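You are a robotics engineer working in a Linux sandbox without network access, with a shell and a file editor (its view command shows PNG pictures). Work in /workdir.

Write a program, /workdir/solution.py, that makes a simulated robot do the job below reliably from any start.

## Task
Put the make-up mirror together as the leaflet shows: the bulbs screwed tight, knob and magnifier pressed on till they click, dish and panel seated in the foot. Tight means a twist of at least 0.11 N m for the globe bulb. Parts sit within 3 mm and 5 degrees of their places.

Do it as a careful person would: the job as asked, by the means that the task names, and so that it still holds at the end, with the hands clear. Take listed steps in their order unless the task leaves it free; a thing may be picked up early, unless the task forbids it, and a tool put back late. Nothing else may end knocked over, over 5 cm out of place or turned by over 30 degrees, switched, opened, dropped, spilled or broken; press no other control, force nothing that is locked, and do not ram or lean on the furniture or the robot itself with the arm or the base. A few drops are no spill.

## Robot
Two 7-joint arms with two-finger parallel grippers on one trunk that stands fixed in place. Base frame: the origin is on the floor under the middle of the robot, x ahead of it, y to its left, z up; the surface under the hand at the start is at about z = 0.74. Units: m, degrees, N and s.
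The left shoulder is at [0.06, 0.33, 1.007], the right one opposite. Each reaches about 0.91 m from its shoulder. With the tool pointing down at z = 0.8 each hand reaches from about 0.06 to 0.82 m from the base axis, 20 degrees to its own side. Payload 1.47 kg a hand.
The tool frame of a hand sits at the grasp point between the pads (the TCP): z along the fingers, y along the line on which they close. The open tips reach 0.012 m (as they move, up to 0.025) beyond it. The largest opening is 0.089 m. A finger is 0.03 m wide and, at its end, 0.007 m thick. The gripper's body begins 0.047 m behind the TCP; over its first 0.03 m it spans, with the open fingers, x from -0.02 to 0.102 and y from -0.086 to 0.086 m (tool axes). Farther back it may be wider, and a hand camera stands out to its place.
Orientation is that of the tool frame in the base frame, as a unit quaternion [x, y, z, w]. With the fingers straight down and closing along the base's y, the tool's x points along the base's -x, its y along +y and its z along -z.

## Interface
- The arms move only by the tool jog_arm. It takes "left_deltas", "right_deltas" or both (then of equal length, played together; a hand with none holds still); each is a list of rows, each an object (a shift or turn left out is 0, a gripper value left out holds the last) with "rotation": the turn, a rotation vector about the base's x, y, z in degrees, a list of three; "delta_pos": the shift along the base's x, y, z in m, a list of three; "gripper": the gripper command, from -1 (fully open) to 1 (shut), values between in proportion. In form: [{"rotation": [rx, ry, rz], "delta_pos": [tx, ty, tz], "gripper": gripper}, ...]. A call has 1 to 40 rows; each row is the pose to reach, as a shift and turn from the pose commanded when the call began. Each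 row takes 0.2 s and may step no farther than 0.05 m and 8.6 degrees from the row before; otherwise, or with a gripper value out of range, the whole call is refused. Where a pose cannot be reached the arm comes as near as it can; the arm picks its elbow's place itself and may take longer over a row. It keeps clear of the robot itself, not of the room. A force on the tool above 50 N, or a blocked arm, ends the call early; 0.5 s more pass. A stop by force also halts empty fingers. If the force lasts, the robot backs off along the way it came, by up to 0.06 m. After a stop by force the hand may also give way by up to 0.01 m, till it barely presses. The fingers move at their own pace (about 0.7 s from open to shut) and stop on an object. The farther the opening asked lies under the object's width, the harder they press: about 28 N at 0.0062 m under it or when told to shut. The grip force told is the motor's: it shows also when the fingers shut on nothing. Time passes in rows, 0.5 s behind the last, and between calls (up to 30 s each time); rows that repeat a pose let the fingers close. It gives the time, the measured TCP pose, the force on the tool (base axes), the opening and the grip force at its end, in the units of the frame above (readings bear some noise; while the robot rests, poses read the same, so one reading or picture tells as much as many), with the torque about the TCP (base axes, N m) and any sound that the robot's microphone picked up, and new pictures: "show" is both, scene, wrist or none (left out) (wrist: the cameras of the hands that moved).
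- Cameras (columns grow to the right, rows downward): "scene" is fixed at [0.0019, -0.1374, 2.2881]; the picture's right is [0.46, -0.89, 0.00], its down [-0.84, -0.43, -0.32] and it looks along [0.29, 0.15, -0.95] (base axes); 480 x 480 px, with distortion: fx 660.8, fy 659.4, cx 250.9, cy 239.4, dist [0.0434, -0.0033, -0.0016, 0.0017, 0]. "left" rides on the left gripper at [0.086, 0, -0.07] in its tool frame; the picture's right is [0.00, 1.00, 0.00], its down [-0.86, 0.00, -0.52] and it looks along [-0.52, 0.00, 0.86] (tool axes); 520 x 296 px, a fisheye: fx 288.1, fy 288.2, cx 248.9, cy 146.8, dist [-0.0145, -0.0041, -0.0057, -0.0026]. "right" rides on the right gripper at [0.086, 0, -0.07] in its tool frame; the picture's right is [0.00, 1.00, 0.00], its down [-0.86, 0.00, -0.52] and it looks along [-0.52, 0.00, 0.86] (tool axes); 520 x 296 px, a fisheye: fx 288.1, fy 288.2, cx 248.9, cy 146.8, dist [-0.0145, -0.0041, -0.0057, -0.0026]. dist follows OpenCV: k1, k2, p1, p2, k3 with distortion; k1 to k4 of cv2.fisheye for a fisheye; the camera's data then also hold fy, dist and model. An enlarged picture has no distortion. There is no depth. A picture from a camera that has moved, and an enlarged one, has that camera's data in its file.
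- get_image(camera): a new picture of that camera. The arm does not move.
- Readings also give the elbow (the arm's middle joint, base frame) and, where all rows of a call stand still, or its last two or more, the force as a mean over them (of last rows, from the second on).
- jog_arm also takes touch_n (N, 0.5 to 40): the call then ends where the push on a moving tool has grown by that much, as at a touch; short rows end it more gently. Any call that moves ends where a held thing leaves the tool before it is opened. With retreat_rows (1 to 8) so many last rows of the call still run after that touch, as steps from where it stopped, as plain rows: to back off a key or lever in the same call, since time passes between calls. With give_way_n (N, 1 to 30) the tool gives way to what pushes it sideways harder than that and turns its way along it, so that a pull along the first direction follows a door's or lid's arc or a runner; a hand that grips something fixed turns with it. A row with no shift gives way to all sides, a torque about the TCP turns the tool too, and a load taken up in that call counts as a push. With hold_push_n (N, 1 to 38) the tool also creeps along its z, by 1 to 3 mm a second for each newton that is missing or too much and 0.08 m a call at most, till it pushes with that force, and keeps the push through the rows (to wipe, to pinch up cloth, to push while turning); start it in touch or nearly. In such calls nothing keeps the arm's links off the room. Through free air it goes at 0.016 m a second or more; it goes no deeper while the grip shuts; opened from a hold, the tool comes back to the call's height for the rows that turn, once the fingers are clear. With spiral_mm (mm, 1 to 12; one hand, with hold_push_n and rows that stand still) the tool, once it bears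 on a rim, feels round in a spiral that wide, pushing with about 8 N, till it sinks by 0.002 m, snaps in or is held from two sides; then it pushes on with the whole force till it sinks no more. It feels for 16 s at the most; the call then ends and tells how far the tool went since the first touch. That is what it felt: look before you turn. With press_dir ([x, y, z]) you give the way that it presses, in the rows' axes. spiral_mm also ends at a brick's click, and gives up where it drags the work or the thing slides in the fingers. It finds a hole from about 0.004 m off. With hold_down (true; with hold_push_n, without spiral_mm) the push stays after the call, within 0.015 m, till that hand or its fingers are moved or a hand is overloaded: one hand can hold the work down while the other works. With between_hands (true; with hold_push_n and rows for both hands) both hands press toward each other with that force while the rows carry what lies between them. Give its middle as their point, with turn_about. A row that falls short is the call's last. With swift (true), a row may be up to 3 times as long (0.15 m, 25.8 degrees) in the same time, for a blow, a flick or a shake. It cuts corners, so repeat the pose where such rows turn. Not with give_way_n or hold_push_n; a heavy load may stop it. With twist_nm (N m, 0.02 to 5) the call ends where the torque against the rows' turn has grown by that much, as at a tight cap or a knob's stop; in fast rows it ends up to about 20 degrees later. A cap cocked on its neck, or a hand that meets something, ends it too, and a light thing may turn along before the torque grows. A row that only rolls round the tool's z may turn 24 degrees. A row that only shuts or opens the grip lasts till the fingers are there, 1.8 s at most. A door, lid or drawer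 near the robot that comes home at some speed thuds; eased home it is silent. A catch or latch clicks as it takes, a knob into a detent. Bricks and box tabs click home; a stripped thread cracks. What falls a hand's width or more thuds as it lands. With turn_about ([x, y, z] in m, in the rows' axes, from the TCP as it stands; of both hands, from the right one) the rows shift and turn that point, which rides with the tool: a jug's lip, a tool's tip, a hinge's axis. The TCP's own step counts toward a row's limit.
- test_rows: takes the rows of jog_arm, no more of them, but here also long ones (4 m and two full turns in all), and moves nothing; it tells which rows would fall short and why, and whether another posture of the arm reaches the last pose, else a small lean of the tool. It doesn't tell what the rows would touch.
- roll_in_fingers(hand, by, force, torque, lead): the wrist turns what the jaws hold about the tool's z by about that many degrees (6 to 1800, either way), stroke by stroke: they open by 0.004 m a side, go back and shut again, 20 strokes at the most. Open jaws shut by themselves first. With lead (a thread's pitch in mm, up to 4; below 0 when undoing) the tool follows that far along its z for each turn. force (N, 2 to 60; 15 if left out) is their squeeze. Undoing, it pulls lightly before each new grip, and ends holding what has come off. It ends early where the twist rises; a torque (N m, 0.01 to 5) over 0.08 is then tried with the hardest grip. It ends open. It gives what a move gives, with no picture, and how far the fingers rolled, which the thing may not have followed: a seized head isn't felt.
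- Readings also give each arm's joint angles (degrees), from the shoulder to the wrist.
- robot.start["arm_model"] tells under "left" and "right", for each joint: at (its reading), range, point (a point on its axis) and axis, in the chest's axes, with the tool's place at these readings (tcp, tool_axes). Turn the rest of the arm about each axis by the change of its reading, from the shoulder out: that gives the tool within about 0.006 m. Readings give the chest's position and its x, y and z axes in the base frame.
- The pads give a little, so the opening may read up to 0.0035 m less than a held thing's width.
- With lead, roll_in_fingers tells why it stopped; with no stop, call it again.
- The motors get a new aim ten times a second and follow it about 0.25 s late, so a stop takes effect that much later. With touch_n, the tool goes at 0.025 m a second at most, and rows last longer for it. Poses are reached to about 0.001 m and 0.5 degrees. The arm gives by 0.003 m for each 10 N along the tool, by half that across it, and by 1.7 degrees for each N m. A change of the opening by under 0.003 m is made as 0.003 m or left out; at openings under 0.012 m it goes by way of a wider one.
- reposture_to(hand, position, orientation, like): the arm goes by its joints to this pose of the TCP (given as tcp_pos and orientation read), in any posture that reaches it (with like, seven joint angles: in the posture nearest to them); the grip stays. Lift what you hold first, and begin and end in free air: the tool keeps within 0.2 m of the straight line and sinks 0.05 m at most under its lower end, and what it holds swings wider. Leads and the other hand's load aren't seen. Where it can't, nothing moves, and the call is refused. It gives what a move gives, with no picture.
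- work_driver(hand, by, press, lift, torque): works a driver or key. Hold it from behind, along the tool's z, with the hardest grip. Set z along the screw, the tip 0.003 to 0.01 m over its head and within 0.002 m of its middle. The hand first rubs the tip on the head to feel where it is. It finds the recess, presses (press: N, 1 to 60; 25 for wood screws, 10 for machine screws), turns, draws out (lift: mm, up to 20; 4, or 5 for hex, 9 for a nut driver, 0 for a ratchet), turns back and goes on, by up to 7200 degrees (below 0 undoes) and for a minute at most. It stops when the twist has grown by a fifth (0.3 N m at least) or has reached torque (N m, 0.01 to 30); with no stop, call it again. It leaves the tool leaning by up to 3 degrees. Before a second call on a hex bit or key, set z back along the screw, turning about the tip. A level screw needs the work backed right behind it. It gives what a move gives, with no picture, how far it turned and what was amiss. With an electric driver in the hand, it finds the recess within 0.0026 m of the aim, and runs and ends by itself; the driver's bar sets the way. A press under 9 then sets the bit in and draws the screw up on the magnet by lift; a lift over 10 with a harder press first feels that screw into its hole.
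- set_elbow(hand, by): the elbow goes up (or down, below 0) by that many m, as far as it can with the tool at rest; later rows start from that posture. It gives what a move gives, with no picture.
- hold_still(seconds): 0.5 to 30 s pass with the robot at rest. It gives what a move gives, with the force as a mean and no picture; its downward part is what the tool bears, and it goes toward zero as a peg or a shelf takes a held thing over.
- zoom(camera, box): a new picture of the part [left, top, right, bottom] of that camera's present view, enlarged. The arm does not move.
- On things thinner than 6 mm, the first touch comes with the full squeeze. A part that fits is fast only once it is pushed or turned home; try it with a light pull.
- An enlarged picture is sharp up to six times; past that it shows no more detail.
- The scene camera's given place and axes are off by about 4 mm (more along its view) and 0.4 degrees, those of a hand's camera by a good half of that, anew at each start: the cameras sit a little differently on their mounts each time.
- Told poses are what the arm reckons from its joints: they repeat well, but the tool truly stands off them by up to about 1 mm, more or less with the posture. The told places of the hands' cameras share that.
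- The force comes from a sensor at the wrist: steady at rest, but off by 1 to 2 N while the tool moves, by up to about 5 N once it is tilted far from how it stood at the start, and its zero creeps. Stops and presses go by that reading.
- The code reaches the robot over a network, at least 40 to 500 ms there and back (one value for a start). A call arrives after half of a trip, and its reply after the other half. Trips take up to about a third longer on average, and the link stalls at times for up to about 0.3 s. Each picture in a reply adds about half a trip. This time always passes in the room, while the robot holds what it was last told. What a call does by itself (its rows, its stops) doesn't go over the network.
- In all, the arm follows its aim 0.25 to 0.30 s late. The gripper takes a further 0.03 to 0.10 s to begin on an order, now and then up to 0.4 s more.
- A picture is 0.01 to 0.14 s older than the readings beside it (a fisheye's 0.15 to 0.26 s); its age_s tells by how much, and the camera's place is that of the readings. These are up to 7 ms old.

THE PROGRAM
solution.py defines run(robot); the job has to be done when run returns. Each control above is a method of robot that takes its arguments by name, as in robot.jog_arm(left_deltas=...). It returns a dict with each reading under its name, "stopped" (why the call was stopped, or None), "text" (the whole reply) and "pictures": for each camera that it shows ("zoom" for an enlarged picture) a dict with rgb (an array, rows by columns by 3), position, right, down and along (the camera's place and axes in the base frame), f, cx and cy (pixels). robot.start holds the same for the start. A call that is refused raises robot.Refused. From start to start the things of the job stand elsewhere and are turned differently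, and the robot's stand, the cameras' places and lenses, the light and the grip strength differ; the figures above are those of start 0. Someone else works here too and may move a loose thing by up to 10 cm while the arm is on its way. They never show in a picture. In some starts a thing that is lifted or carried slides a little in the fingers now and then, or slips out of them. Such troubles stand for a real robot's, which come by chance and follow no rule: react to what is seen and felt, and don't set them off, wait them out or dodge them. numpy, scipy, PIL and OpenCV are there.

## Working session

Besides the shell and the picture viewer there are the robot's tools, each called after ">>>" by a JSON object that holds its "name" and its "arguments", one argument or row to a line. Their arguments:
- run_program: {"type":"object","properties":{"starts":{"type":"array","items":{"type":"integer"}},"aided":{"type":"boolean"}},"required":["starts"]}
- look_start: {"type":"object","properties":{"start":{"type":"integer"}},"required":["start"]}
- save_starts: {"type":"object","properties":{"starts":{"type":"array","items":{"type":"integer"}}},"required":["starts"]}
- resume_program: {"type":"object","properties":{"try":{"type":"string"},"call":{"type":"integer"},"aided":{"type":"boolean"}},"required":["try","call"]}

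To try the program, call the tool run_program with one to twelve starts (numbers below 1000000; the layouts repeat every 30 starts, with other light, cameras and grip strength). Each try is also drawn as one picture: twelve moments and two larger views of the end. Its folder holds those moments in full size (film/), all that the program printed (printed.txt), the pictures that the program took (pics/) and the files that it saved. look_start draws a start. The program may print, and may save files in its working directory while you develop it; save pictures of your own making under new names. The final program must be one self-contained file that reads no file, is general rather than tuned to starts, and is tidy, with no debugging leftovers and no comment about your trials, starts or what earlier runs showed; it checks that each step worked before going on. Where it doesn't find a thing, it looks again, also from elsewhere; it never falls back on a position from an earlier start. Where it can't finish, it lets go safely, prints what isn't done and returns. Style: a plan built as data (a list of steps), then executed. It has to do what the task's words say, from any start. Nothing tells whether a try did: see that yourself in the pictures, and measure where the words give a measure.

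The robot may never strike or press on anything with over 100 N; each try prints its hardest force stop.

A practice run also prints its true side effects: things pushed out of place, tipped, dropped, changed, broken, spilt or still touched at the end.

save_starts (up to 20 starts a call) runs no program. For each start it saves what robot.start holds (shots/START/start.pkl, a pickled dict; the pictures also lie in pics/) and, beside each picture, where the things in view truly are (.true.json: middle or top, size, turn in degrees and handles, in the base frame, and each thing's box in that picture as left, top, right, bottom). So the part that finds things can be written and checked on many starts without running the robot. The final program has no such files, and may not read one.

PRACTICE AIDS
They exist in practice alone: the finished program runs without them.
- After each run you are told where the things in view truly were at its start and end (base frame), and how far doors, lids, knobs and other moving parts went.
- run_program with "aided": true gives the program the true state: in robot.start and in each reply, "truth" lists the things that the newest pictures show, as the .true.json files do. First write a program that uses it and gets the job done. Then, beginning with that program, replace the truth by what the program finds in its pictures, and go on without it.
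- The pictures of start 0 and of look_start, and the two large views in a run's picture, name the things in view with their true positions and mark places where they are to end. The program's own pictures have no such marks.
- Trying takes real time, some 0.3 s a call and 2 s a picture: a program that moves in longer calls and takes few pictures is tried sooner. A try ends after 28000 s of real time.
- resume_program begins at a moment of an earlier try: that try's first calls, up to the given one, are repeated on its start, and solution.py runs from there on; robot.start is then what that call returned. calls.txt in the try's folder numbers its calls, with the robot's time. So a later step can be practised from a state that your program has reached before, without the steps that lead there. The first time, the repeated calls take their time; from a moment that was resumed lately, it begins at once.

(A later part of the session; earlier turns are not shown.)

View /workdir/dev/m.png

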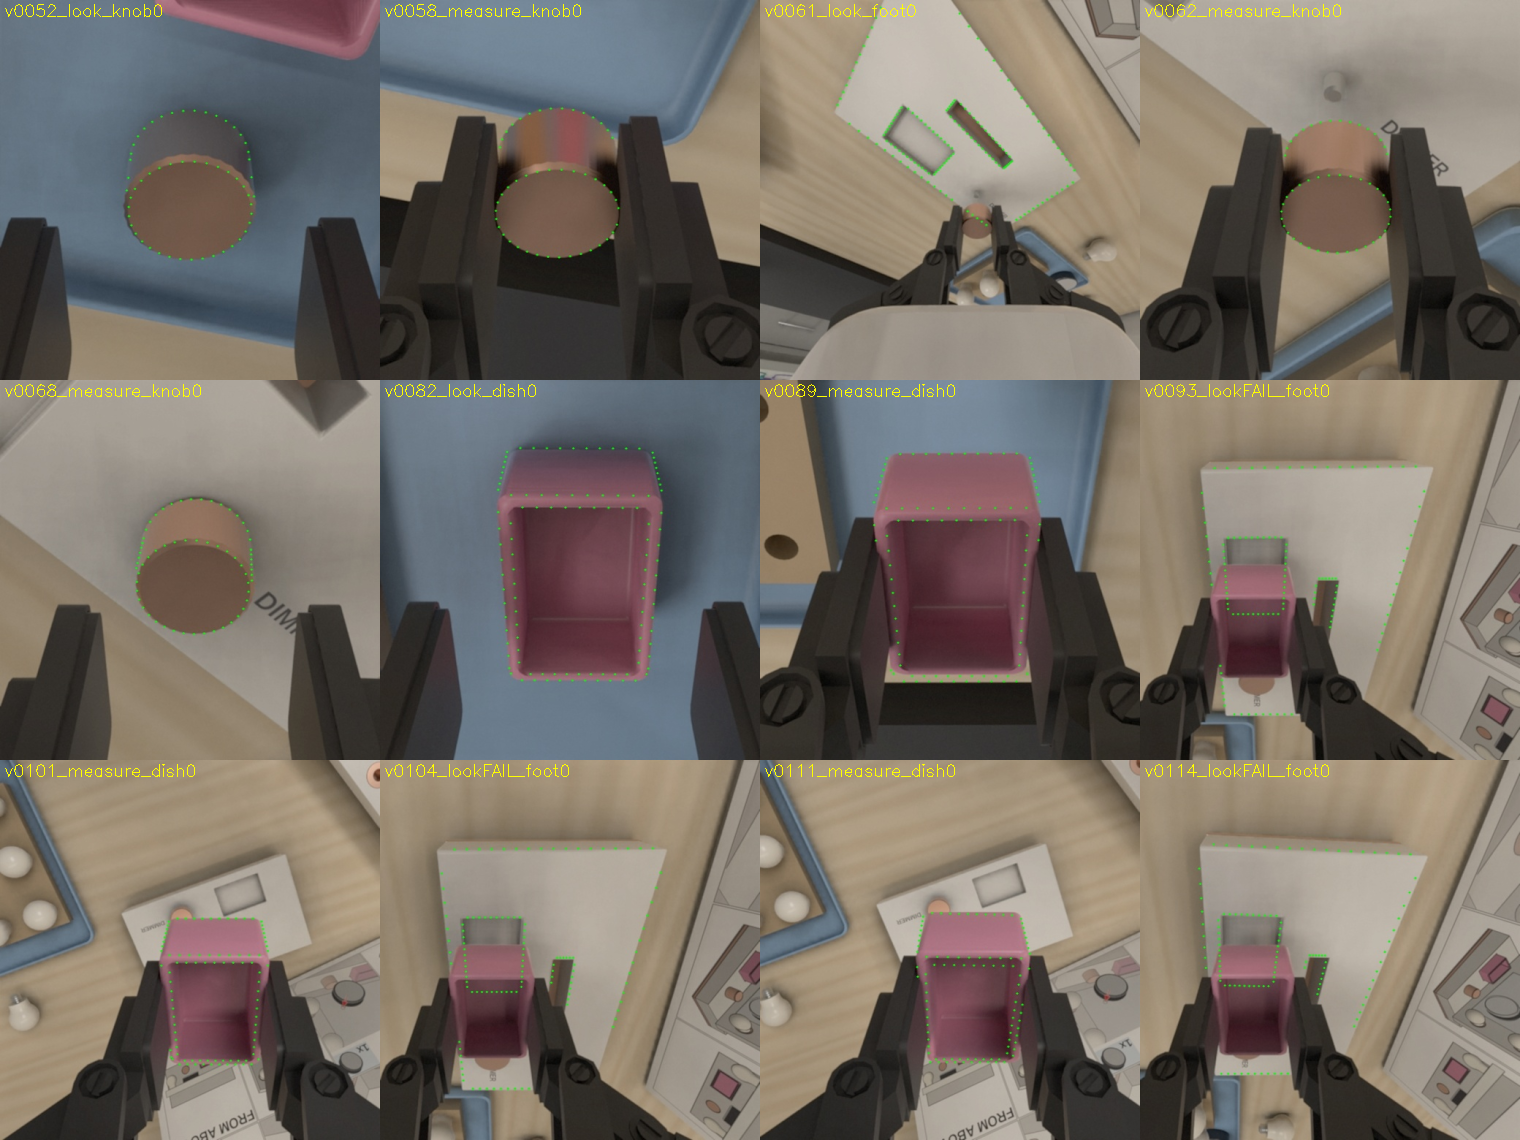

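```bash
cd /workdir/dev; ls -la . src; wc -l src/*; cat build.sh; cat src/10_geometry.py
```

```text
.:
total 13748
drwxr-xr-x 3 agent agent    4096 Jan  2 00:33 .
drwxr-xr-x 7 agent agent    4096 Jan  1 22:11 ..
-rwxr-xr-x 1 agent agent     202 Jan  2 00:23 L.sh
-rw-r--r-- 1 agent agent    3132 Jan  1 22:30 base.py
-rw-r--r-- 1 agent agent     107 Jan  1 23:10 build.sh
-rw-r--r-- 1 agent agent    1464 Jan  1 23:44 cal.py
-rw-r--r-- 1 agent agent    1747 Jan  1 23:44 cal2.py
-rw-r--r-- 1 agent agent    5172 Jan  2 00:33 dev.py
-rw-r--r-- 1 agent agent    1367 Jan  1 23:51 dims.py
-rw-r--r-- 1 agent agent    1501 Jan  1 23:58 dims2.py
-rw-r--r-- 1 agent agent     906 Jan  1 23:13 fake.py
-rw-r--r-- 1 agent agent    1151 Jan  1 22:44 ik1.py
-rw-r--r-- 1 agent agent    5180 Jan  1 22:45 kin.py
-rw-r--r-- 1 agent agent      62 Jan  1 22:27 last.sh
-rw-r--r-- 1 agent agent    1489 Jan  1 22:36 lay.py
-rw-r--r-- 1 agent agent 2686902 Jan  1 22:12 leaf.png
-rw-r--r-- 1 agent agent    3493 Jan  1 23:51 lens.pkl
-rw-r--r-- 1 agent agent 1906317 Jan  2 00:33 m.png
-rw-r--r-- 1 agent agent    1632 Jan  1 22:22 m1.py
-rw-r--r-- 1 agent agent 1536890 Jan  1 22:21 m2.png
-rw-r--r-- 1 agent agent     601 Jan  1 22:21 m2.py
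-rw-r--r-- 1 agent agent    1309 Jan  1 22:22 m3.py
-rw-r--r-- 1 agent agent     364 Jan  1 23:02 m4.py
-rw-r--r-- 1 agent agent    1133 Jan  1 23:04 m5.py
-rw-r--r-- 1 agent agent    1243 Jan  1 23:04 m6.py
-rw-r--r-- 1 agent agent    3262 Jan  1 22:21 meas.py
-rw-r--r-- 1 agent agent     859 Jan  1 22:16 mont.py
-rw-r--r-- 1 agent agent     446 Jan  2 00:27 off.py
-rw-r--r-- 1 agent agent     954 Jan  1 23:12 ov.py
-rw-r--r-- 1 agent agent     830 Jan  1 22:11 sheet.py
-rw-r--r-- 1 agent agent 3846729 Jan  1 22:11 sheet0.png
-rw-r--r-- 1 agent agent 2682841 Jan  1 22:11 sheet12.png
-rw-r--r-- 1 agent agent     582 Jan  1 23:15 show.py
drwxr-xr-x 2 agent agent    4096 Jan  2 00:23 src
-rw-r--r-- 1 agent agent     291 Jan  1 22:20 t1.py
-rw-r--r-- 1 agent agent    1312 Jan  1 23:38 t2.py
-rw-r--r-- 1 agent agent     555 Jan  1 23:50 t3.py
-rw-r--r-- 1 agent agent     335 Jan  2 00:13 t4.py
-rw-r--r-- 1 agent agent     606 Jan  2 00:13 t5.py
-rw-r--r-- 1 agent agent    1407 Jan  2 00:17 t6.py
-rw-r--r-- 1 agent agent     350 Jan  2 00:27 t7.py
-rw-r--r-- 1 agent agent    2046 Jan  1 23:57 vis.py
-rw-r--r-- 1 agent agent    2210 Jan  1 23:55 x_close.py
-rw-r--r-- 1 agent agent    1652 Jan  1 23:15 x_collect.py
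-rw-r--r-- 1 agent agent 1238275 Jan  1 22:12 z.png

src:
total 116
drwxr-xr-x 2 agent agent  4096 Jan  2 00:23 .
drwxr-xr-x 3 agent agent  4096 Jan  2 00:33 ..
-rw-r--r-- 1 agent agent  7676 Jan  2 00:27 10_geometry.py
-rw-r--r-- 1 agent agent 22655 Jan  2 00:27 20_arm.py
-rw-r--r-- 1 agent agent 12997 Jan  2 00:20 30_view.py
-rw-r--r-- 1 agent agent  4440 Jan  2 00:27 40_kinds.py
-rw-r--r-- 1 agent agent  7282 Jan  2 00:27 50_room.py
-rw-r--r-- 1 agent agent  5454 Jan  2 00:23 60_looking.py
-rw-r--r-- 1 agent agent  9477 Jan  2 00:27 70_handling.py
-rw-r--r-- 1 agent agent 17527 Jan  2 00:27 80_steps.py
-rw-r--r-- 1 agent agent  1830 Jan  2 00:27 90_plan.py
  209 src/10_geometry.py
  460 src/20_arm.py
  239 src/30_view.py
   85 src/40_kinds.py
  145 src/50_room.py
  113 src/60_looking.py
  204 src/70_handling.py
  383 src/80_steps.py
   56 src/90_plan.py
 1894 total
#!/bin/sh
# usage: build.sh [extra dev files...]
cd /workdir/dev; cat src/*.py "$@" > /workdir/solution.py
"""Puts the lighted make-up mirror together in the order of its leaflet.

The hand cameras find every part by fitting its outline to the edges in their pictures; the
parts are looked at again just before each grasp and each fit. Lengths are in m, angles in
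degrees (joint angles in radians), forces in N.
"""
import heapq
from contextlib import suppress
from dataclasses import dataclass
from itertools import product

import cv2
import numpy as np
from scipy.ndimage import map_coordinates, maximum_filter
from scipy.optimize import least_squares
from scipy.spatial.transform import Rotation

X, Y, Z = np.eye(3)


class Trouble(Exception):
    """A step did not work; it may be tried again."""


class NoRoom(Trouble):
    """None of the ways to do a thing is within reach and clear."""


# ------------------------------------------------------------------------------- geometry

def unit(v):
    v = np.asarray(v, float)
    return v / np.linalg.norm(v, axis=-1, keepdims=True)


def distance(a, b):
    return float(np.linalg.norm(np.subtract(a, b)))


def angle_between(a, b):
    return float(np.degrees(np.arccos(np.clip(unit(a) @ unit(b), -1, 1))))


def turn(axis, degrees):
    return Rotation.from_rotvec(unit(axis) * degrees, degrees=True).as_matrix()


def heading(azimuth, elevation=0.0):
    a, e = np.radians([azimuth, elevation])
    return np.array([np.cos(a) * np.cos(e), np.sin(a) * np.cos(e), np.sin(e)])


def azimuth_of(v):
    return float(np.degrees(np.arctan2(v[1], v[0])))


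def axes(z, x):
    """The orientation with this z axis and with its x axis as near to x as can be."""
    z = unit(z)
    x = unit(x - z * (z @ x))
    return np.column_stack([x, np.cross(z, x), z])


class Pose:
    """A place and an orientation. Called with points, it takes them out of its own frame."""

    def __init__(self, p=(0, 0, 0), R=np.eye(3)):
        self.p, self.R = np.array(p, float), np.array(R, float)
        self.x, self.y, self.z = self.R.T

    def __call__(self, points):
        return np.asarray(points, float) @ self.R.T + self.p

    def __matmul__(self, other):
        return Pose(self(other.p), self.R @ other.R)

    def inv(self):
        return Pose(-self.p @ self.R, self.R.T)

    def shifted(self, by):
        return Pose(self.p + by, self.R)

    def turned(self, axis, degrees, about):
        R = turn(axis, degrees)
        return Pose(about + R @ (self.p - about), R @ self.R)

    def nudged(self, six):
        """Shifted by six[:3] and turned by the rotation vector six[3:] (rad), in its own axes."""
        return self @ Pose(six[:3], Rotation.from_rotvec(six[3:]).as_matrix())

    def turn_to(self, other):
        return Rotation.from_matrix(other.R @ self.R.T).as_rotvec(degrees=True)

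    def toward(self, other, share):
        R = Rotation.from_rotvec(self.turn_to(other) * share, degrees=True).as_matrix()
        return Pose(self.p + share * (other.p - self.p), R @ self.R)


def flat(p, azimuth):
    return Pose(p, turn(Z, azimuth))


class Solid:
    """A box, a cylinder round its z axis or a ball: round in none, two or three axes."""

    def __init__(self, pose, half, rounded=0, rims=(-1, 1)):
        self.pose, self.half, self.rounded, self.rims = pose, np.array(half, float), rounded, rims
        self.reach = np.abs(pose.R) @ self.half if rounded < 3 else self.half

    def moved(self, pose, grown=0.0):
        return Solid(pose @ self.pose, self.half + grown, self.rounded)

    def distance(self, points):
        local = (points - self.pose.p) @ self.pose.R
        d = np.abs(local) - self.half
        if self.rounded:
            d = d[:, self.rounded - 1:]
            d[:, 0] = np.linalg.norm(local[:, :self.rounded], axis=1) - self.half[0]
        return np.linalg.norm(np.maximum(d, 0), axis=1) + np.minimum(d.max(axis=1), 0)

    def hides(self, points, eye):
        """Which of the points cannot be seen from the eye because of this solid."""
        start, way = (points - self.pose.p) @ self.pose.R, (eye - points) @ self.pose.R + 1e-12
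        half, k = np.maximum(self.half - 0.0002, 0), self.rounded
        ends = (-half - start) / way, (half - start) / way
        enter, leave = np.minimum(*ends), np.maximum(*ends)
        if k:
            a, b = (way[:, :k] ** 2).sum(axis=1), (start * way)[:, :k].sum(axis=1)
            c = (start[:, :k] ** 2).sum(axis=1) - half[0] ** 2
            root = np.sqrt(np.maximum(b * b - a * c, 0))
            enter[:, 0], leave[:, 0] = (-b - root) / a, (-b + root) / a
        return np.maximum(enter.max(axis=1), 0) < np.minimum(leave.min(axis=1), 1)

    def outline(self, eye):
        """Points along the edges and the contour as seen from the eye, and their directions."""
        eye, (x, y, z) = self.pose.inv()(eye), self.half
        if self.rounded == 3:
            share = (x / np.linalg.norm(eye)) ** 2
            points, ways = circle(x * np.sqrt(max(1 - share, 0.01)))
            R = axes(eye, np.array([0.8, 0.53, 0.28]))
            parts = [(points @ R.T + share * eye, ways @ R.T)]
        elif self.rounded == 2:
            points, ways = circle(x)
            parts = [(points + end * Z, ways) for end in {rim * z for rim in self.rims}]
            spread = np.degrees(np.arccos(min(1.0, x / (np.hypot(*eye[:2]) + 1e-9))))
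            sides = [x * heading(azimuth_of(eye) + s * spread) for s in (-1, 1) if z and spread]
            parts += [stroke(side - z * Z, side + z * Z) for side in sides]
        else:
            corners = lattice(*[sorted({-h, h}) for h in self.half])
            parts = [stroke(a, b) for i, a in enumerate(corners) for b in corners[:i]
                     if np.count_nonzero(a - b) == 1]
        points, ways = map(np.vstack, zip(*parts, np.empty((2, 0, 3))))
        return self.pose(points), ways @ self.pose.R.T


def stroke(a, b):
    count = int(np.ceil(np.sqrt(distance(a, b) / 0.0004)))
    shares = 0.04 + 0.92 * (np.arange(count) + 0.5) / count
    return a + np.outer(shares, np.subtract(b, a)), np.tile(unit(np.subtract(b, a)), (count, 1))


def circle(radius):
    around = np.linspace(0, 2 * np.pi, int(np.sqrt(radius / 1e-5)), endpoint=False)
    spokes = np.column_stack([np.cos(around), np.sin(around), 0 * around])
    return radius * spokes, np.cross(Z, spokes)


def block(xs, ys, zs=(0, 0)):
    low, high = np.array([xs, ys, zs], float).T
    return Solid(Pose((low + high) / 2), np.abs(high - low) / 2)


def drum(radius, zs=(0, 0), at=(0, 0), rims=(-1, 1)):
    return Solid(Pose([*at, np.mean(zs)]), (radius, radius, np.ptp(zs) / 2), 2, rims)


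def ball(radius, at=(0, 0, 0)):
    return Solid(Pose(at), (radius,) * 3, 3)


def gaps(balls, solids, most):
    """How near the balls (rows of x, y, z, radius) come to each solid, or most if no nearer."""
    points, radii = balls[:, :3], balls[:, 3]
    low, high = (points - radii[:, None]).min(axis=0), (points + radii[:, None]).max(axis=0)
    middles = np.array([solid.pose.p for solid in solids])
    reaches = np.array([solid.reach for solid in solids])
    result = np.full(len(solids), most)
    for i in np.flatnonzero((np.maximum(low - middles, middles - high) - reaches).max(axis=1) < most):
        result[i] = min(most, (solids[i].distance(points) - radii).min())
    return result


def gap(balls, solids, most=0.06):
    return gaps(balls, solids, most).min()


def balls_at(points, radius=0.0):
    points = np.atleast_2d(points)
    return np.column_stack([points, np.broadcast_to(radius, len(points))])


def carried(pose, balls):
    return balls_at(pose(balls[:, :3]), balls[:, 3])


def lattice(xs, ys, zs):
    return np.stack(np.meshgrid(xs, ys, zs, indexing="ij"), axis=-1).reshape(-1, 3)
```

```bash
cd /workdir/dev; cat src/20_arm.py
```

```text
# ------------------------------------------------------------------------- the robot's body

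FULL_OPENING = 0.089
CAMERA_ON_TOOL = Pose([0.086, 0, -0.07], axes([-0.516, 0, 0.8565], Y))


def fingertip(opening):
    """How far the fingertips reach beyond the TCP; they swing on links."""
    return np.sqrt(0.057 ** 2 - (opening / 2 - 0.008) ** 2) - 0.0315


def finger_points(opening):
    """Points on the finger of the tool's +y side: pad, rib, pivots and knuckle."""
    y, z = opening / 2, fingertip(opening)
    knuckle = np.interp(opening, [0, 0.033, FULL_OPENING], [0.052, 0.068, 0.087])
    behind = np.interp(opening, [0, 0.033, FULL_OPENING], [0.038, 0.045, 0.068])
    return np.vstack([
        lattice(np.linspace(-0.0155, 0.0155, 13), [y, y + 0.0035, y + 0.007], [z]),
        lattice(np.linspace(-0.0155, 0.0155, 5), [y, y + 0.007], z - np.linspace(0.006, 0.04, 6)),
        lattice(np.linspace(-0.008, 0.008, 5), [y + 0.0135], z - np.linspace(0.01, 0.04, 5)),
        lattice([-0.014, 0.014], [y + 0.018], [z - 0.045]),
        lattice([-0.011, 0.011], [y + 0.025], [z - 0.052]),
        lattice([-0.011, 0.011], [y + 0.033], [z - 0.06]),
        lattice([-0.007, 0.007], [knuckle], [-behind, -behind - 0.006])])


def finger_edges(opening):
    """The straight edges of the fingers that the camera sees against the room."""
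    y, z = opening / 2 + 0.0001, fingertip(opening)
    ends = np.array([[[-0.0105, y, z - 0.0009], [0.0105, y, z - 0.0009]],
                     [[-0.015, y, z - 0.028], [-0.015, y, z - 0.005]],
                     [[0.0156, y + 0.00695, z - 0.016], [0.0156, y + 0.00695, z - 0.004]],
                     [[0.015, y + 0.003, z - 0.0014], [0.015, y + 0.006, z - 0.0014]]])
    return tuple(map(np.vstack, zip(*[stroke(*pair) for pair in (*ends, *ends * [1, -1, 1])])))


def finger_solids(opening):
    """The fingers as they stand in the camera's way."""
    y, z = opening / 2, fingertip(opening)
    parts = [(0.016, y, y + 0.007, z - 0.045, z), (0.009, y + 0.007, y + 0.0135, z - 0.045, z - 0.009),
             (0.016, y - 0.001, y + 0.028, z - 0.075, z - 0.036)]
    return [block((-x, x), (s * inner, s * outer), zs) for x, inner, outer, *zs in parts
            for s in (-1, 1)]


PALM = np.vstack([
    balls_at(lattice([-0.012, 0.012], np.linspace(-0.042, 0.042, 6), [-0.057, -0.075]), 0.012),
    balls_at(lattice([0], np.linspace(-0.022, 0.022, 3), [-0.095, -0.12]), 0.031),
    balls_at(lattice([0], [0], np.linspace(-0.14, -0.26, 7)), 0.045),
    balls_at(lattice([-0.052], [-0.017, 0, 0.017], [-0.086, -0.101, -0.116]), 0.006),
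    balls_at([[0.093, 0, -0.083], [0.07, 0, -0.097], [0.05, 0, -0.11]], [0.023, 0.009, 0.009])])


def hand_balls(opening):
    finger = finger_points(opening)
    return np.vstack([balls_at(finger), balls_at(finger * [1, -1, 1]), PALM])


class Chain:
    """Kinematics of one arm, for many postures at once."""

    def __init__(self, start, side):
        model = start["arm_model"][side]
        chest = Pose(start["chest position"], np.transpose(start["chest axes"]))
        self.zero = np.radians(model["at"])
        self.low, self.high = np.radians(model["range"]).T
        self.points = chest(model["point"])
        self.axes = unit(np.array(model["axis"]) @ chest.R.T)
        self.tool = chest @ Pose(model["tcp"], axes(model["tool_axes"][2], model["tool_axes"][0]))
        self.cross = np.array([np.cross(np.eye(3), axis) for axis in self.axes])

    def forward(self, q):
        """Tool places, tool orientations, joint places and joint axes."""
        d = (np.atleast_2d(q) - self.zero)[..., None, None]
        turns = np.eye(3) + np.sin(d) * self.cross + (1 - np.cos(d)) * (self.cross @ self.cross)
        R, shift = np.tile(np.eye(3), (len(d), 1, 1)), np.zeros((len(d), 3))
        points, directions = np.empty((2, len(d), 7, 3))
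        for i in range(7):
            points[:, i], directions[:, i] = R @ self.points[i] + shift, R @ self.axes[i]
            R = R @ turns[:, i]
            shift = points[:, i] - R @ self.points[i]
        return R @ self.tool.p + shift, R @ self.tool.R, points, directions

    def pose(self, q):
        p, R = self.forward(q)[:2]
        return Pose(p[0], R[0])

    def solve(self, pose, seeds, rounds=25):
        """Postures that reach the pose, each with the third joint of its seed; which do."""
        q = np.array(seeds, float)
        for _ in range(rounds):
            p, R, points, directions = self.forward(q)
            spin = Rotation.from_matrix(pose.R @ R.transpose(0, 2, 1)).as_rotvec()
            error = np.hstack([pose.p - p, 0.3 * spin])
            size = np.linalg.norm(error, axis=1)
            if size.max() < 1e-4:
                break
            J = np.concatenate([np.cross(directions, p[:, None] - points), 0.3 * directions], 2)
            J[:, 2] = 0
            damping = (1e-6 + 0.01 * size)[:, None, None] * np.eye(6)
            normal = J.transpose(0, 2, 1) @ J + damping
            step = (J @ np.linalg.solve(normal, error[..., None]))[..., 0]
            q += step / np.maximum(1, np.abs(step).max(axis=1, keepdims=True) / 0.5)
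        return q, size < 3e-4

    def slack(self, q):
        """Degrees left to the nearest end of a joint."""
        return np.degrees(np.minimum(q - self.low, self.high - q).min(axis=-1))

    def postures(self, pose):
        toward = pose.p - 0.25 * pose.z - self.points[0]
        swing = np.radians(azimuth_of(toward)) * np.sign(self.axes[0, 2])
        seeds = [[swing - third, 0.2, third, 2.0, fifth, sixth, 0]
                 for third in np.radians(np.arange(-60, 61, 15))
                 for fifth, sixth in ((0, 1.2), (1.8, 1.4), (-1.8, 1.4), (0, -0.8))]
        q, good = self.solve(pose, seeds)
        q[:, ::2] = (q[:, ::2] + np.pi) % (2 * np.pi) - np.pi
        q = q[good & (self.slack(q) > 4)]
        return q[np.unique(np.round(q, 1) + 0.0, axis=0, return_index=True)[1]]

    def link_balls(self, q):
        """Balls round the upper arm, elbow, forearm and wrist; the joints bulge outward."""
        _, _, points, directions = self.forward(q)
        shoulder, elbow, wrist = points[0, [1, 3, 5]]
        at_shoulder, at_elbow, at_wrist = np.sign(shoulder[1]) * directions[0, [1, 3, 5]]
        along = unit(directions[0, 4] * (directions[0, 4] @ (wrist - elbow)))
        root, neck = wrist - 0.26 * along, wrist - 0.125 * along
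        return np.vstack([
            balls_at(np.linspace(shoulder, points[0, 2], 5)[1:], 0.058),
            balls_at(np.linspace(shoulder - 0.09 * at_shoulder, (shoulder + elbow) / 2, 3), 0.06),
            balls_at(np.linspace(elbow, elbow + 0.085 * at_elbow, 3), 0.055),
            balls_at(np.linspace(elbow + 0.085 * at_elbow, root + 0.04 * at_elbow, 3)[1:], 0.052),
            balls_at(np.linspace(root, neck, 4), 0.052),
            balls_at(np.linspace(neck + 0.03 * at_wrist, wrist + 0.07 * at_wrist, 3), 0.042),
            balls_at(np.linspace(wrist, wrist + 0.035 * at_wrist, 2), 0.047)])


class Arm:
    """One arm: its readings, its camera and its moves."""

    def __init__(self, robot, side, room):
        self.robot, self.side, self.room = robot, side, room
        self.chain = Chain(robot.start, side)
        self.first_picture = robot.start["pictures"][side]
        self.column = drum(0.07, (0, self.chain.points[0, 2]), self.chain.points[0, :2])
        self.wood = None                # the table's tints as this camera sees them
        self.lens = Pose()              # how the camera truly sits, against its told place
        self.held = None                # the thing that it carries
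        self.width = 0.0                # how wide that is between the pads
        self.way_out = None             # the free pose from which it went in among things
        self.snaps = 0                  # how many catches it has heard
        self.other = None
        self.read(robot.start)
        self.aim = self.pose            # the pose last commanded

    def read(self, reply):
        own = {key[len(self.side) + 1:]: value for key, value in reply.items()
               if key.startswith(self.side + "_")}
        self.pose = Pose(own["tcp_pos"], Rotation.from_quat(own["orientation"]).as_matrix())
        self.q = np.radians(own["joint angles"])
        self.force, self.torque = np.array(own["wrist_force"]), np.array(own["torque"])
        self.opening = own["width"]

    def call(self, control, **arguments):
        try:
            reply = getattr(self.robot, control)(**arguments)
        except self.robot.Refused as refusal:
            raise Trouble(f"{control} was refused: {refusal}") from None
        if self.side + "_tcp_pos" in reply:
            self.read(reply)
            self.other.read(reply)
        self.snaps += "snap" in reply["text"].partition("heard:")[2]
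        return reply

    def rest(self, seconds=0.5):
        return self.call("hold_still", seconds=seconds)

    # Straight moves.

    def play(self, rows, **options):
        """Plays rows of (pose, opening or None). Returns the reply of the last call."""
        for first in range(0, len(rows), 40):
            deltas = []
            for pose, opening in rows[first:first + 40]:
                deltas.append({"delta_pos": (pose.p - self.aim.p).tolist(),
                               "rotation": self.aim.turn_to(pose).tolist()})
                if opening is not None:
                    deltas[-1]["gripper"] = float(np.clip(1 - 2 * opening / FULL_OPENING, -1, 1))
            reply = self.call("jog_arm", **{self.side + "_deltas": deltas}, **options)
            if "out of reach" in reply["text"]:
                self.aim = self.pose
                raise Trouble(f"the {self.side} hand fell short of a pose")
            if reply["stopped"]:
                self.aim = self.pose
                if not options:
                    raise Trouble(f"the {self.side} hand was stopped: {reply['stopped']}")
                break
            self.aim = pose
        return reply

    def line(self, goal, step=0.025, swing=7.0, opening=None, **options):
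        """Goes straight to the goal, by at most step and swing in each row."""
        rows = max(1.0, distance(goal.p, self.aim.p) / step,
                   np.linalg.norm(self.aim.turn_to(goal)) / swing)
        shares = np.linspace(0, 1, int(np.ceil(rows)) + 1)[1:]
        return self.play([(self.aim.toward(goal, s), opening) for s in shares], **options)

    def shift(self, by, **options):
        return self.line(self.aim.shifted(by), **options)

    def settle_at(self, goal, **options):
        """Goes to the goal through free air and takes up what the servo leaves over."""
        self.aim = self.pose
        self.line(goal, **options)
        if distance(goal.p, self.pose.p) > 0.0005:
            self.shift(goal.p - self.pose.p)
        self.aim = self.pose

    def touch(self, by, force, step=0.002):
        """Feels its way along a shift. Tells whether it met something."""
        return bool(self.shift(by, step=step, touch_n=force)["stopped"])

    def push(self, force, rows=8, **options):
        """Presses with that force, along the tool unless the options give another way."""
        self.play([(self.aim, None)] * rows, hold_push_n=force, **options)
        self.aim = self.pose

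    def open(self, opening):
        return self.play([(self.aim, opening)])

    def grip(self, width):
        """Shuts the fingers and checks that they hold something of that width."""
        self.open(0)
        self.width = width
        if not self.holds():
            raise Trouble(f"the fingers stopped at {self.opening:.4f} m, not at {width} m")

    def holds(self):
        return -0.004 < self.opening - self.width < 0.002

    def take_over(self, thing):
        """Notes that the thing is in the fingers; they draw a light one to their middle."""
        self.held = thing
        thing.put(thing.pose, self)
        if thing.kind.cell < 0.002:
            thing.local.p[1] = 0

    def release(self, carrier=None, by=0.009):
        """Opens a little and leaves what it held to stand, or to go with the carrier."""
        if self.held:
            self.held.put(self.held.pose, carrier)
        self.held, self.aim = None, self.pose
        self.open(min(self.width + by, FULL_OPENING))

    def withdraw(self):
        """Goes back to the free pose from which it came."""
        self.aim = self.pose
        if self.way_out and distance(self.way_out.p, self.pose.p) > 0.003:
            self.line(self.way_out, step=0.015)
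        self.way_out = None

    # Moves through free air.

    def solids(self):
        """This arm as the other one has to keep clear of it."""
        shoulder = self.chain.points[0]
        hand = balls_at([[0, 0, 0.005], [0, 0.03, -0.06], [0, -0.03, -0.06], [0.09, 0, -0.085],
                         [-0.01, 0, -0.11], [0, 0, -0.17], [0, 0, -0.23]],
                        [0.02 + self.opening / 2, 0.035, 0.035, 0.025, 0.055, 0.048, 0.048])
        balls = np.vstack([self.chain.link_balls(self.q), carried(self.pose, hand)])
        return [ball(row[3], row[:3]) for row in balls] + [self.column, ball(0.11, shoulder)]

    def obstacles(self, skip=()):
        return self.room.solids([*skip, self.held]) + self.other.solids()

    def balls(self, opening=None, loaded=True):
        """The hand and what it holds, in the tool frame."""
        hand = hand_balls(self.opening if opening is None else opening)
        if not (self.held and loaded):
            return hand
        return np.vstack([hand, carried(self.held.local, self.held.kind.balls())])

    def link_gap(self, q, solids):
        links = self.chain.link_balls(q)
        return min(gap(links, solids), gap(links[-7:], [self.column]))

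    def posture(self, poses, skip=()):
        """The cost and the joints of the best posture from which to follow these poses."""
        track = [self.chain.postures(poses[0])]
        if not len(track[0]):
            return np.inf, None
        good = np.ones(len(track[0]), bool)
        for pose in poses[1:]:
            q, solved = self.chain.solve(pose, track[-1])
            good &= solved & (self.chain.slack(q) > 4) & (np.abs(q - track[-1]).max(axis=1) < 1.2)
            track.append(q)
        solids, best = self.obstacles(skip), (np.inf, None)
        for way in np.stack(track, axis=1)[good]:
            room = min(self.link_gap(q, solids) for q in way[[0, len(way) // 2, -1]])
            elbow = self.chain.forward(way)[2][:, 3, 2].min()
            cost = (np.abs(way[0] - self.q) @ [0.4, 0.4, 0.3, 0.3, 0.3, 0.3, 0.1]
                    + 60 * max(0.0, 0.04 - room) + 8 * max(0.0, 1.2 - elbow) + 0.5 * abs(way[0, 2])
                    + 0.08 * max(0.0, 15 - self.chain.slack(way * [1, 1, 1, 1, 1, 1, 0]).min())
                    + (len(poses) > 1) * 8 * max(0.0, 0.45 - np.abs(way[:, 5]).min()))
            if room > 0.01 and cost < best[0]:
                best = (cost, way[0])
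        return best

    def can_follow(self, poses):
        """Whether straight moves take the hand through these poses from its present posture."""
        q = self.q[None]
        for pose in poses:
            q, solved = self.chain.solve(pose, q)
            if not solved[0] or self.chain.slack(q[0]) < 2:
                return False
        return True

    def rate(self, options, opening=None, skip=()):
        """Of options, each a cost and a row of poses, the cheapest that the arm can follow
        without touching anything; what it holds has to be clear only at the first pose.
        Returns the whole cost, the poses and the posture to begin in."""
        hands = self.balls(opening), self.balls(opening, loaded=False)
        solids, rated, best = self.obstacles(skip), [], (np.inf, None, None)
        for cost, poses in options:
            room = np.full(len(solids), 0.012)
            for i in reversed(range(len(poses))):
                room = np.minimum(room, gaps(carried(poses[i], hands[i > 0]), solids, 0.012))
                if room.min() < 0.001:
                    break
            else:
                rated.append((cost + 3 * ((1 - room / 0.012) ** 2).sum(), poses))
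        for cost, poses in sorted(rated, key=lambda option: option[0]):
            if cost + 0.5 < best[0]:
                extra, q = self.posture(poses, skip)
                if cost + extra < best[0]:
                    best = (cost + extra, poses, q)
        return best

    def leg_is_clear(self, a, b, solids, hand, margin):
        count = 2 + int(np.abs(b - a).max() / 0.05)
        way = np.linspace(a, b, count)
        places, orientations = self.chain.forward(way)[:2]
        chord = np.linspace(places[0], places[-1], count)
        if (np.linalg.norm(places - chord, axis=1).max() > 0.16
                or places[:, 2].min() < min(places[[0, -1], 2].min() - 0.012, TABLE + 0.2)
                or places[:, 2].min() < places[[0, -1], 2].min() - 0.035):
            return False
        for i in np.argsort(np.abs(np.arange(count) - count / 2)):
            if (gap(carried(Pose(places[i], orientations[i]), hand), solids, margin) < margin
                    or i % 2 and self.link_gap(way[i], solids) < 0.008):
                return False
        return True

    def route(self, goal):
        """The shortest clear chain of postures to the goal posture, over raised stations."""
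        solids, hand = self.obstacles(), self.balls()
        ends = [gap(carried(self.chain.pose(q), hand), solids) for q in (self.q, goal)]
        margin = min(0.022, 0.8 * min(ends) - 0.001)
        if self.leg_is_clear(self.q, goal, solids, hand, margin):
            return [goal]
        stations = [self.q, goal]
        for share in (0, 0.25, 0.5, 0.75, 1):
            between = self.q + share * (goal - self.q)
            pose = self.chain.pose(between)
            home = unit((self.chain.points[0] + 0.25 * X - pose.p) * [1, 1, 0])
            for by in (0.05 * Z, 0.12 * Z, 0.22 * Z, -0.07 * pose.z, 0.06 * Z + 0.1 * home,
                       0.15 * Z + 0.18 * home, 0.1 * Z - 0.1 * X):
                q, solved = self.chain.solve(pose.shifted(by), [between])
                if solved[0] and self.chain.slack(q[0]) > 4:
                    stations.append(q[0])
        queue, reached = [(0.0, [0])], set()
        while queue:
            length, way = heapq.heappop(queue)
            if way[-1] in reached or len(way) > 1 and not self.leg_is_clear(
                    stations[way[-2]], stations[way[-1]], solids, hand, margin):
                continue
            if way[-1] == 1:
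                return [stations[i] for i in way[1:]]
            reached.add(way[-1])
            for i in set(range(len(stations))) - reached:
                leg = 0.4 + np.linalg.norm(stations[i] - stations[way[-1]])
                heapq.heappush(queue, (length + leg, way + [i]))
        raise Trouble(f"no clear way for the {self.side} arm")

    def travel(self, pose, q):
        """Goes to the pose by the joints, round everything known to be in the room."""
        self.way_out = None
        for station in self.route(q):
            goal = pose if station is q else self.chain.pose(station)
            reply = self.call("reposture_to", hand=self.side, position=goal.p.tolist(),
                              orientation=Rotation.from_matrix(goal.R).as_quat().tolist(),
                              like=np.degrees(station).tolist())
            self.aim = self.pose
            if reply["stopped"]:
                raise Trouble(f"the {self.side} arm was stopped: {reply['stopped']}")

    def go(self, options, opening=None, skip=()):
        """Travels to the beginning of the best of the options and returns its poses."""
        _, poses, q = self.rate(options, opening, skip)
        if poses is None:
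            raise NoRoom(f"the {self.side} hand has no room")
        if opening is not None and opening < self.opening - 0.002:
            self.open(opening)
        self.travel(poses[0], q)
        if opening is not None and opening > self.opening + 0.002:
            self.open(opening)
        self.way_out = poses[0]
        self.rest()
        return poses

    def park(self):
        """Goes up and aside, out of the way of the work and of the other arm."""
        y = {"left": 0.5, "right": -0.25}[self.side]
        self.go([(0, [Pose([0.33, y, 1.08], axes(-Z, heading(azimuth)))])
                 for azimuth in range(0, 360, 45)])

    # The camera.

    def aim_camera(self, target, places, rolls=(0, 160, 180, 200)):
        """Brings the camera to one of the places, each with its cost, and turns it on the target."""
        self.go([(cost, [Pose(place, axes(target - place, np.cross(target - place, heading(roll))))
                         @ CAMERA_ON_TOOL.inv()]) for cost, place in places for roll in rolls])

    def calibrate(self):
        """Finds how the camera sits on its mount, from where it sees the hand's own fingers."""
        views = []
        for opening, sides in ((0.033, [[1, -1]]), (FULL_OPENING, [[1], [-1]])):
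            self.open(opening)
            self.rest()
            edges = finger_edges(self.opening)[0]
            views += [self.view(self.pose(edges[np.isin(np.sign(edges[:, 1]), side)]))
                      for side in sides]
        for view in views:
            view.screens = []

        def outline(view, _):
            (points, ways), hand = finger_edges(view.opening), view.told.inv() @ view.tool
            return hand(points), ways @ hand.R.T, []

        told = views[0].told
        found = fit(outline, told, views, [0.002, 0.002, 0.004, 0.25, 0.25, 0.25], reach=0.004)
        if found.match < 0.7:
            raise Trouble(f"the {self.side} camera does not see its fingers clearly")
        self.lens = found.pose.inv() @ told

    def view(self, around=None):
        """A picture of this hand's camera: all of it, or enlarged to hold these points."""
        if around is None:
            picture = self.call("get_image", camera=self.side)["pictures"][self.side]
            return View(picture, self)
        whole = self.first_picture
        height, width = whole["rgb"].shape[:2]
        pixels = project(whole, (self.pose @ CAMERA_ON_TOOL @ self.lens).inv()(around))
        low, high = pixels.min(axis=0), pixels.max(axis=0)
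        half = np.minimum(max(44.0, (high - low).max() / 2), [width / 2, height / 2])
        middle = np.clip((low + high) / 2, half, [width, height] - half)
        box = np.round(np.concatenate([middle - half, middle + half])).astype(int).tolist()
        return View(self.call("zoom", camera=self.side, box=box)["pictures"]["zoom"], self)
```

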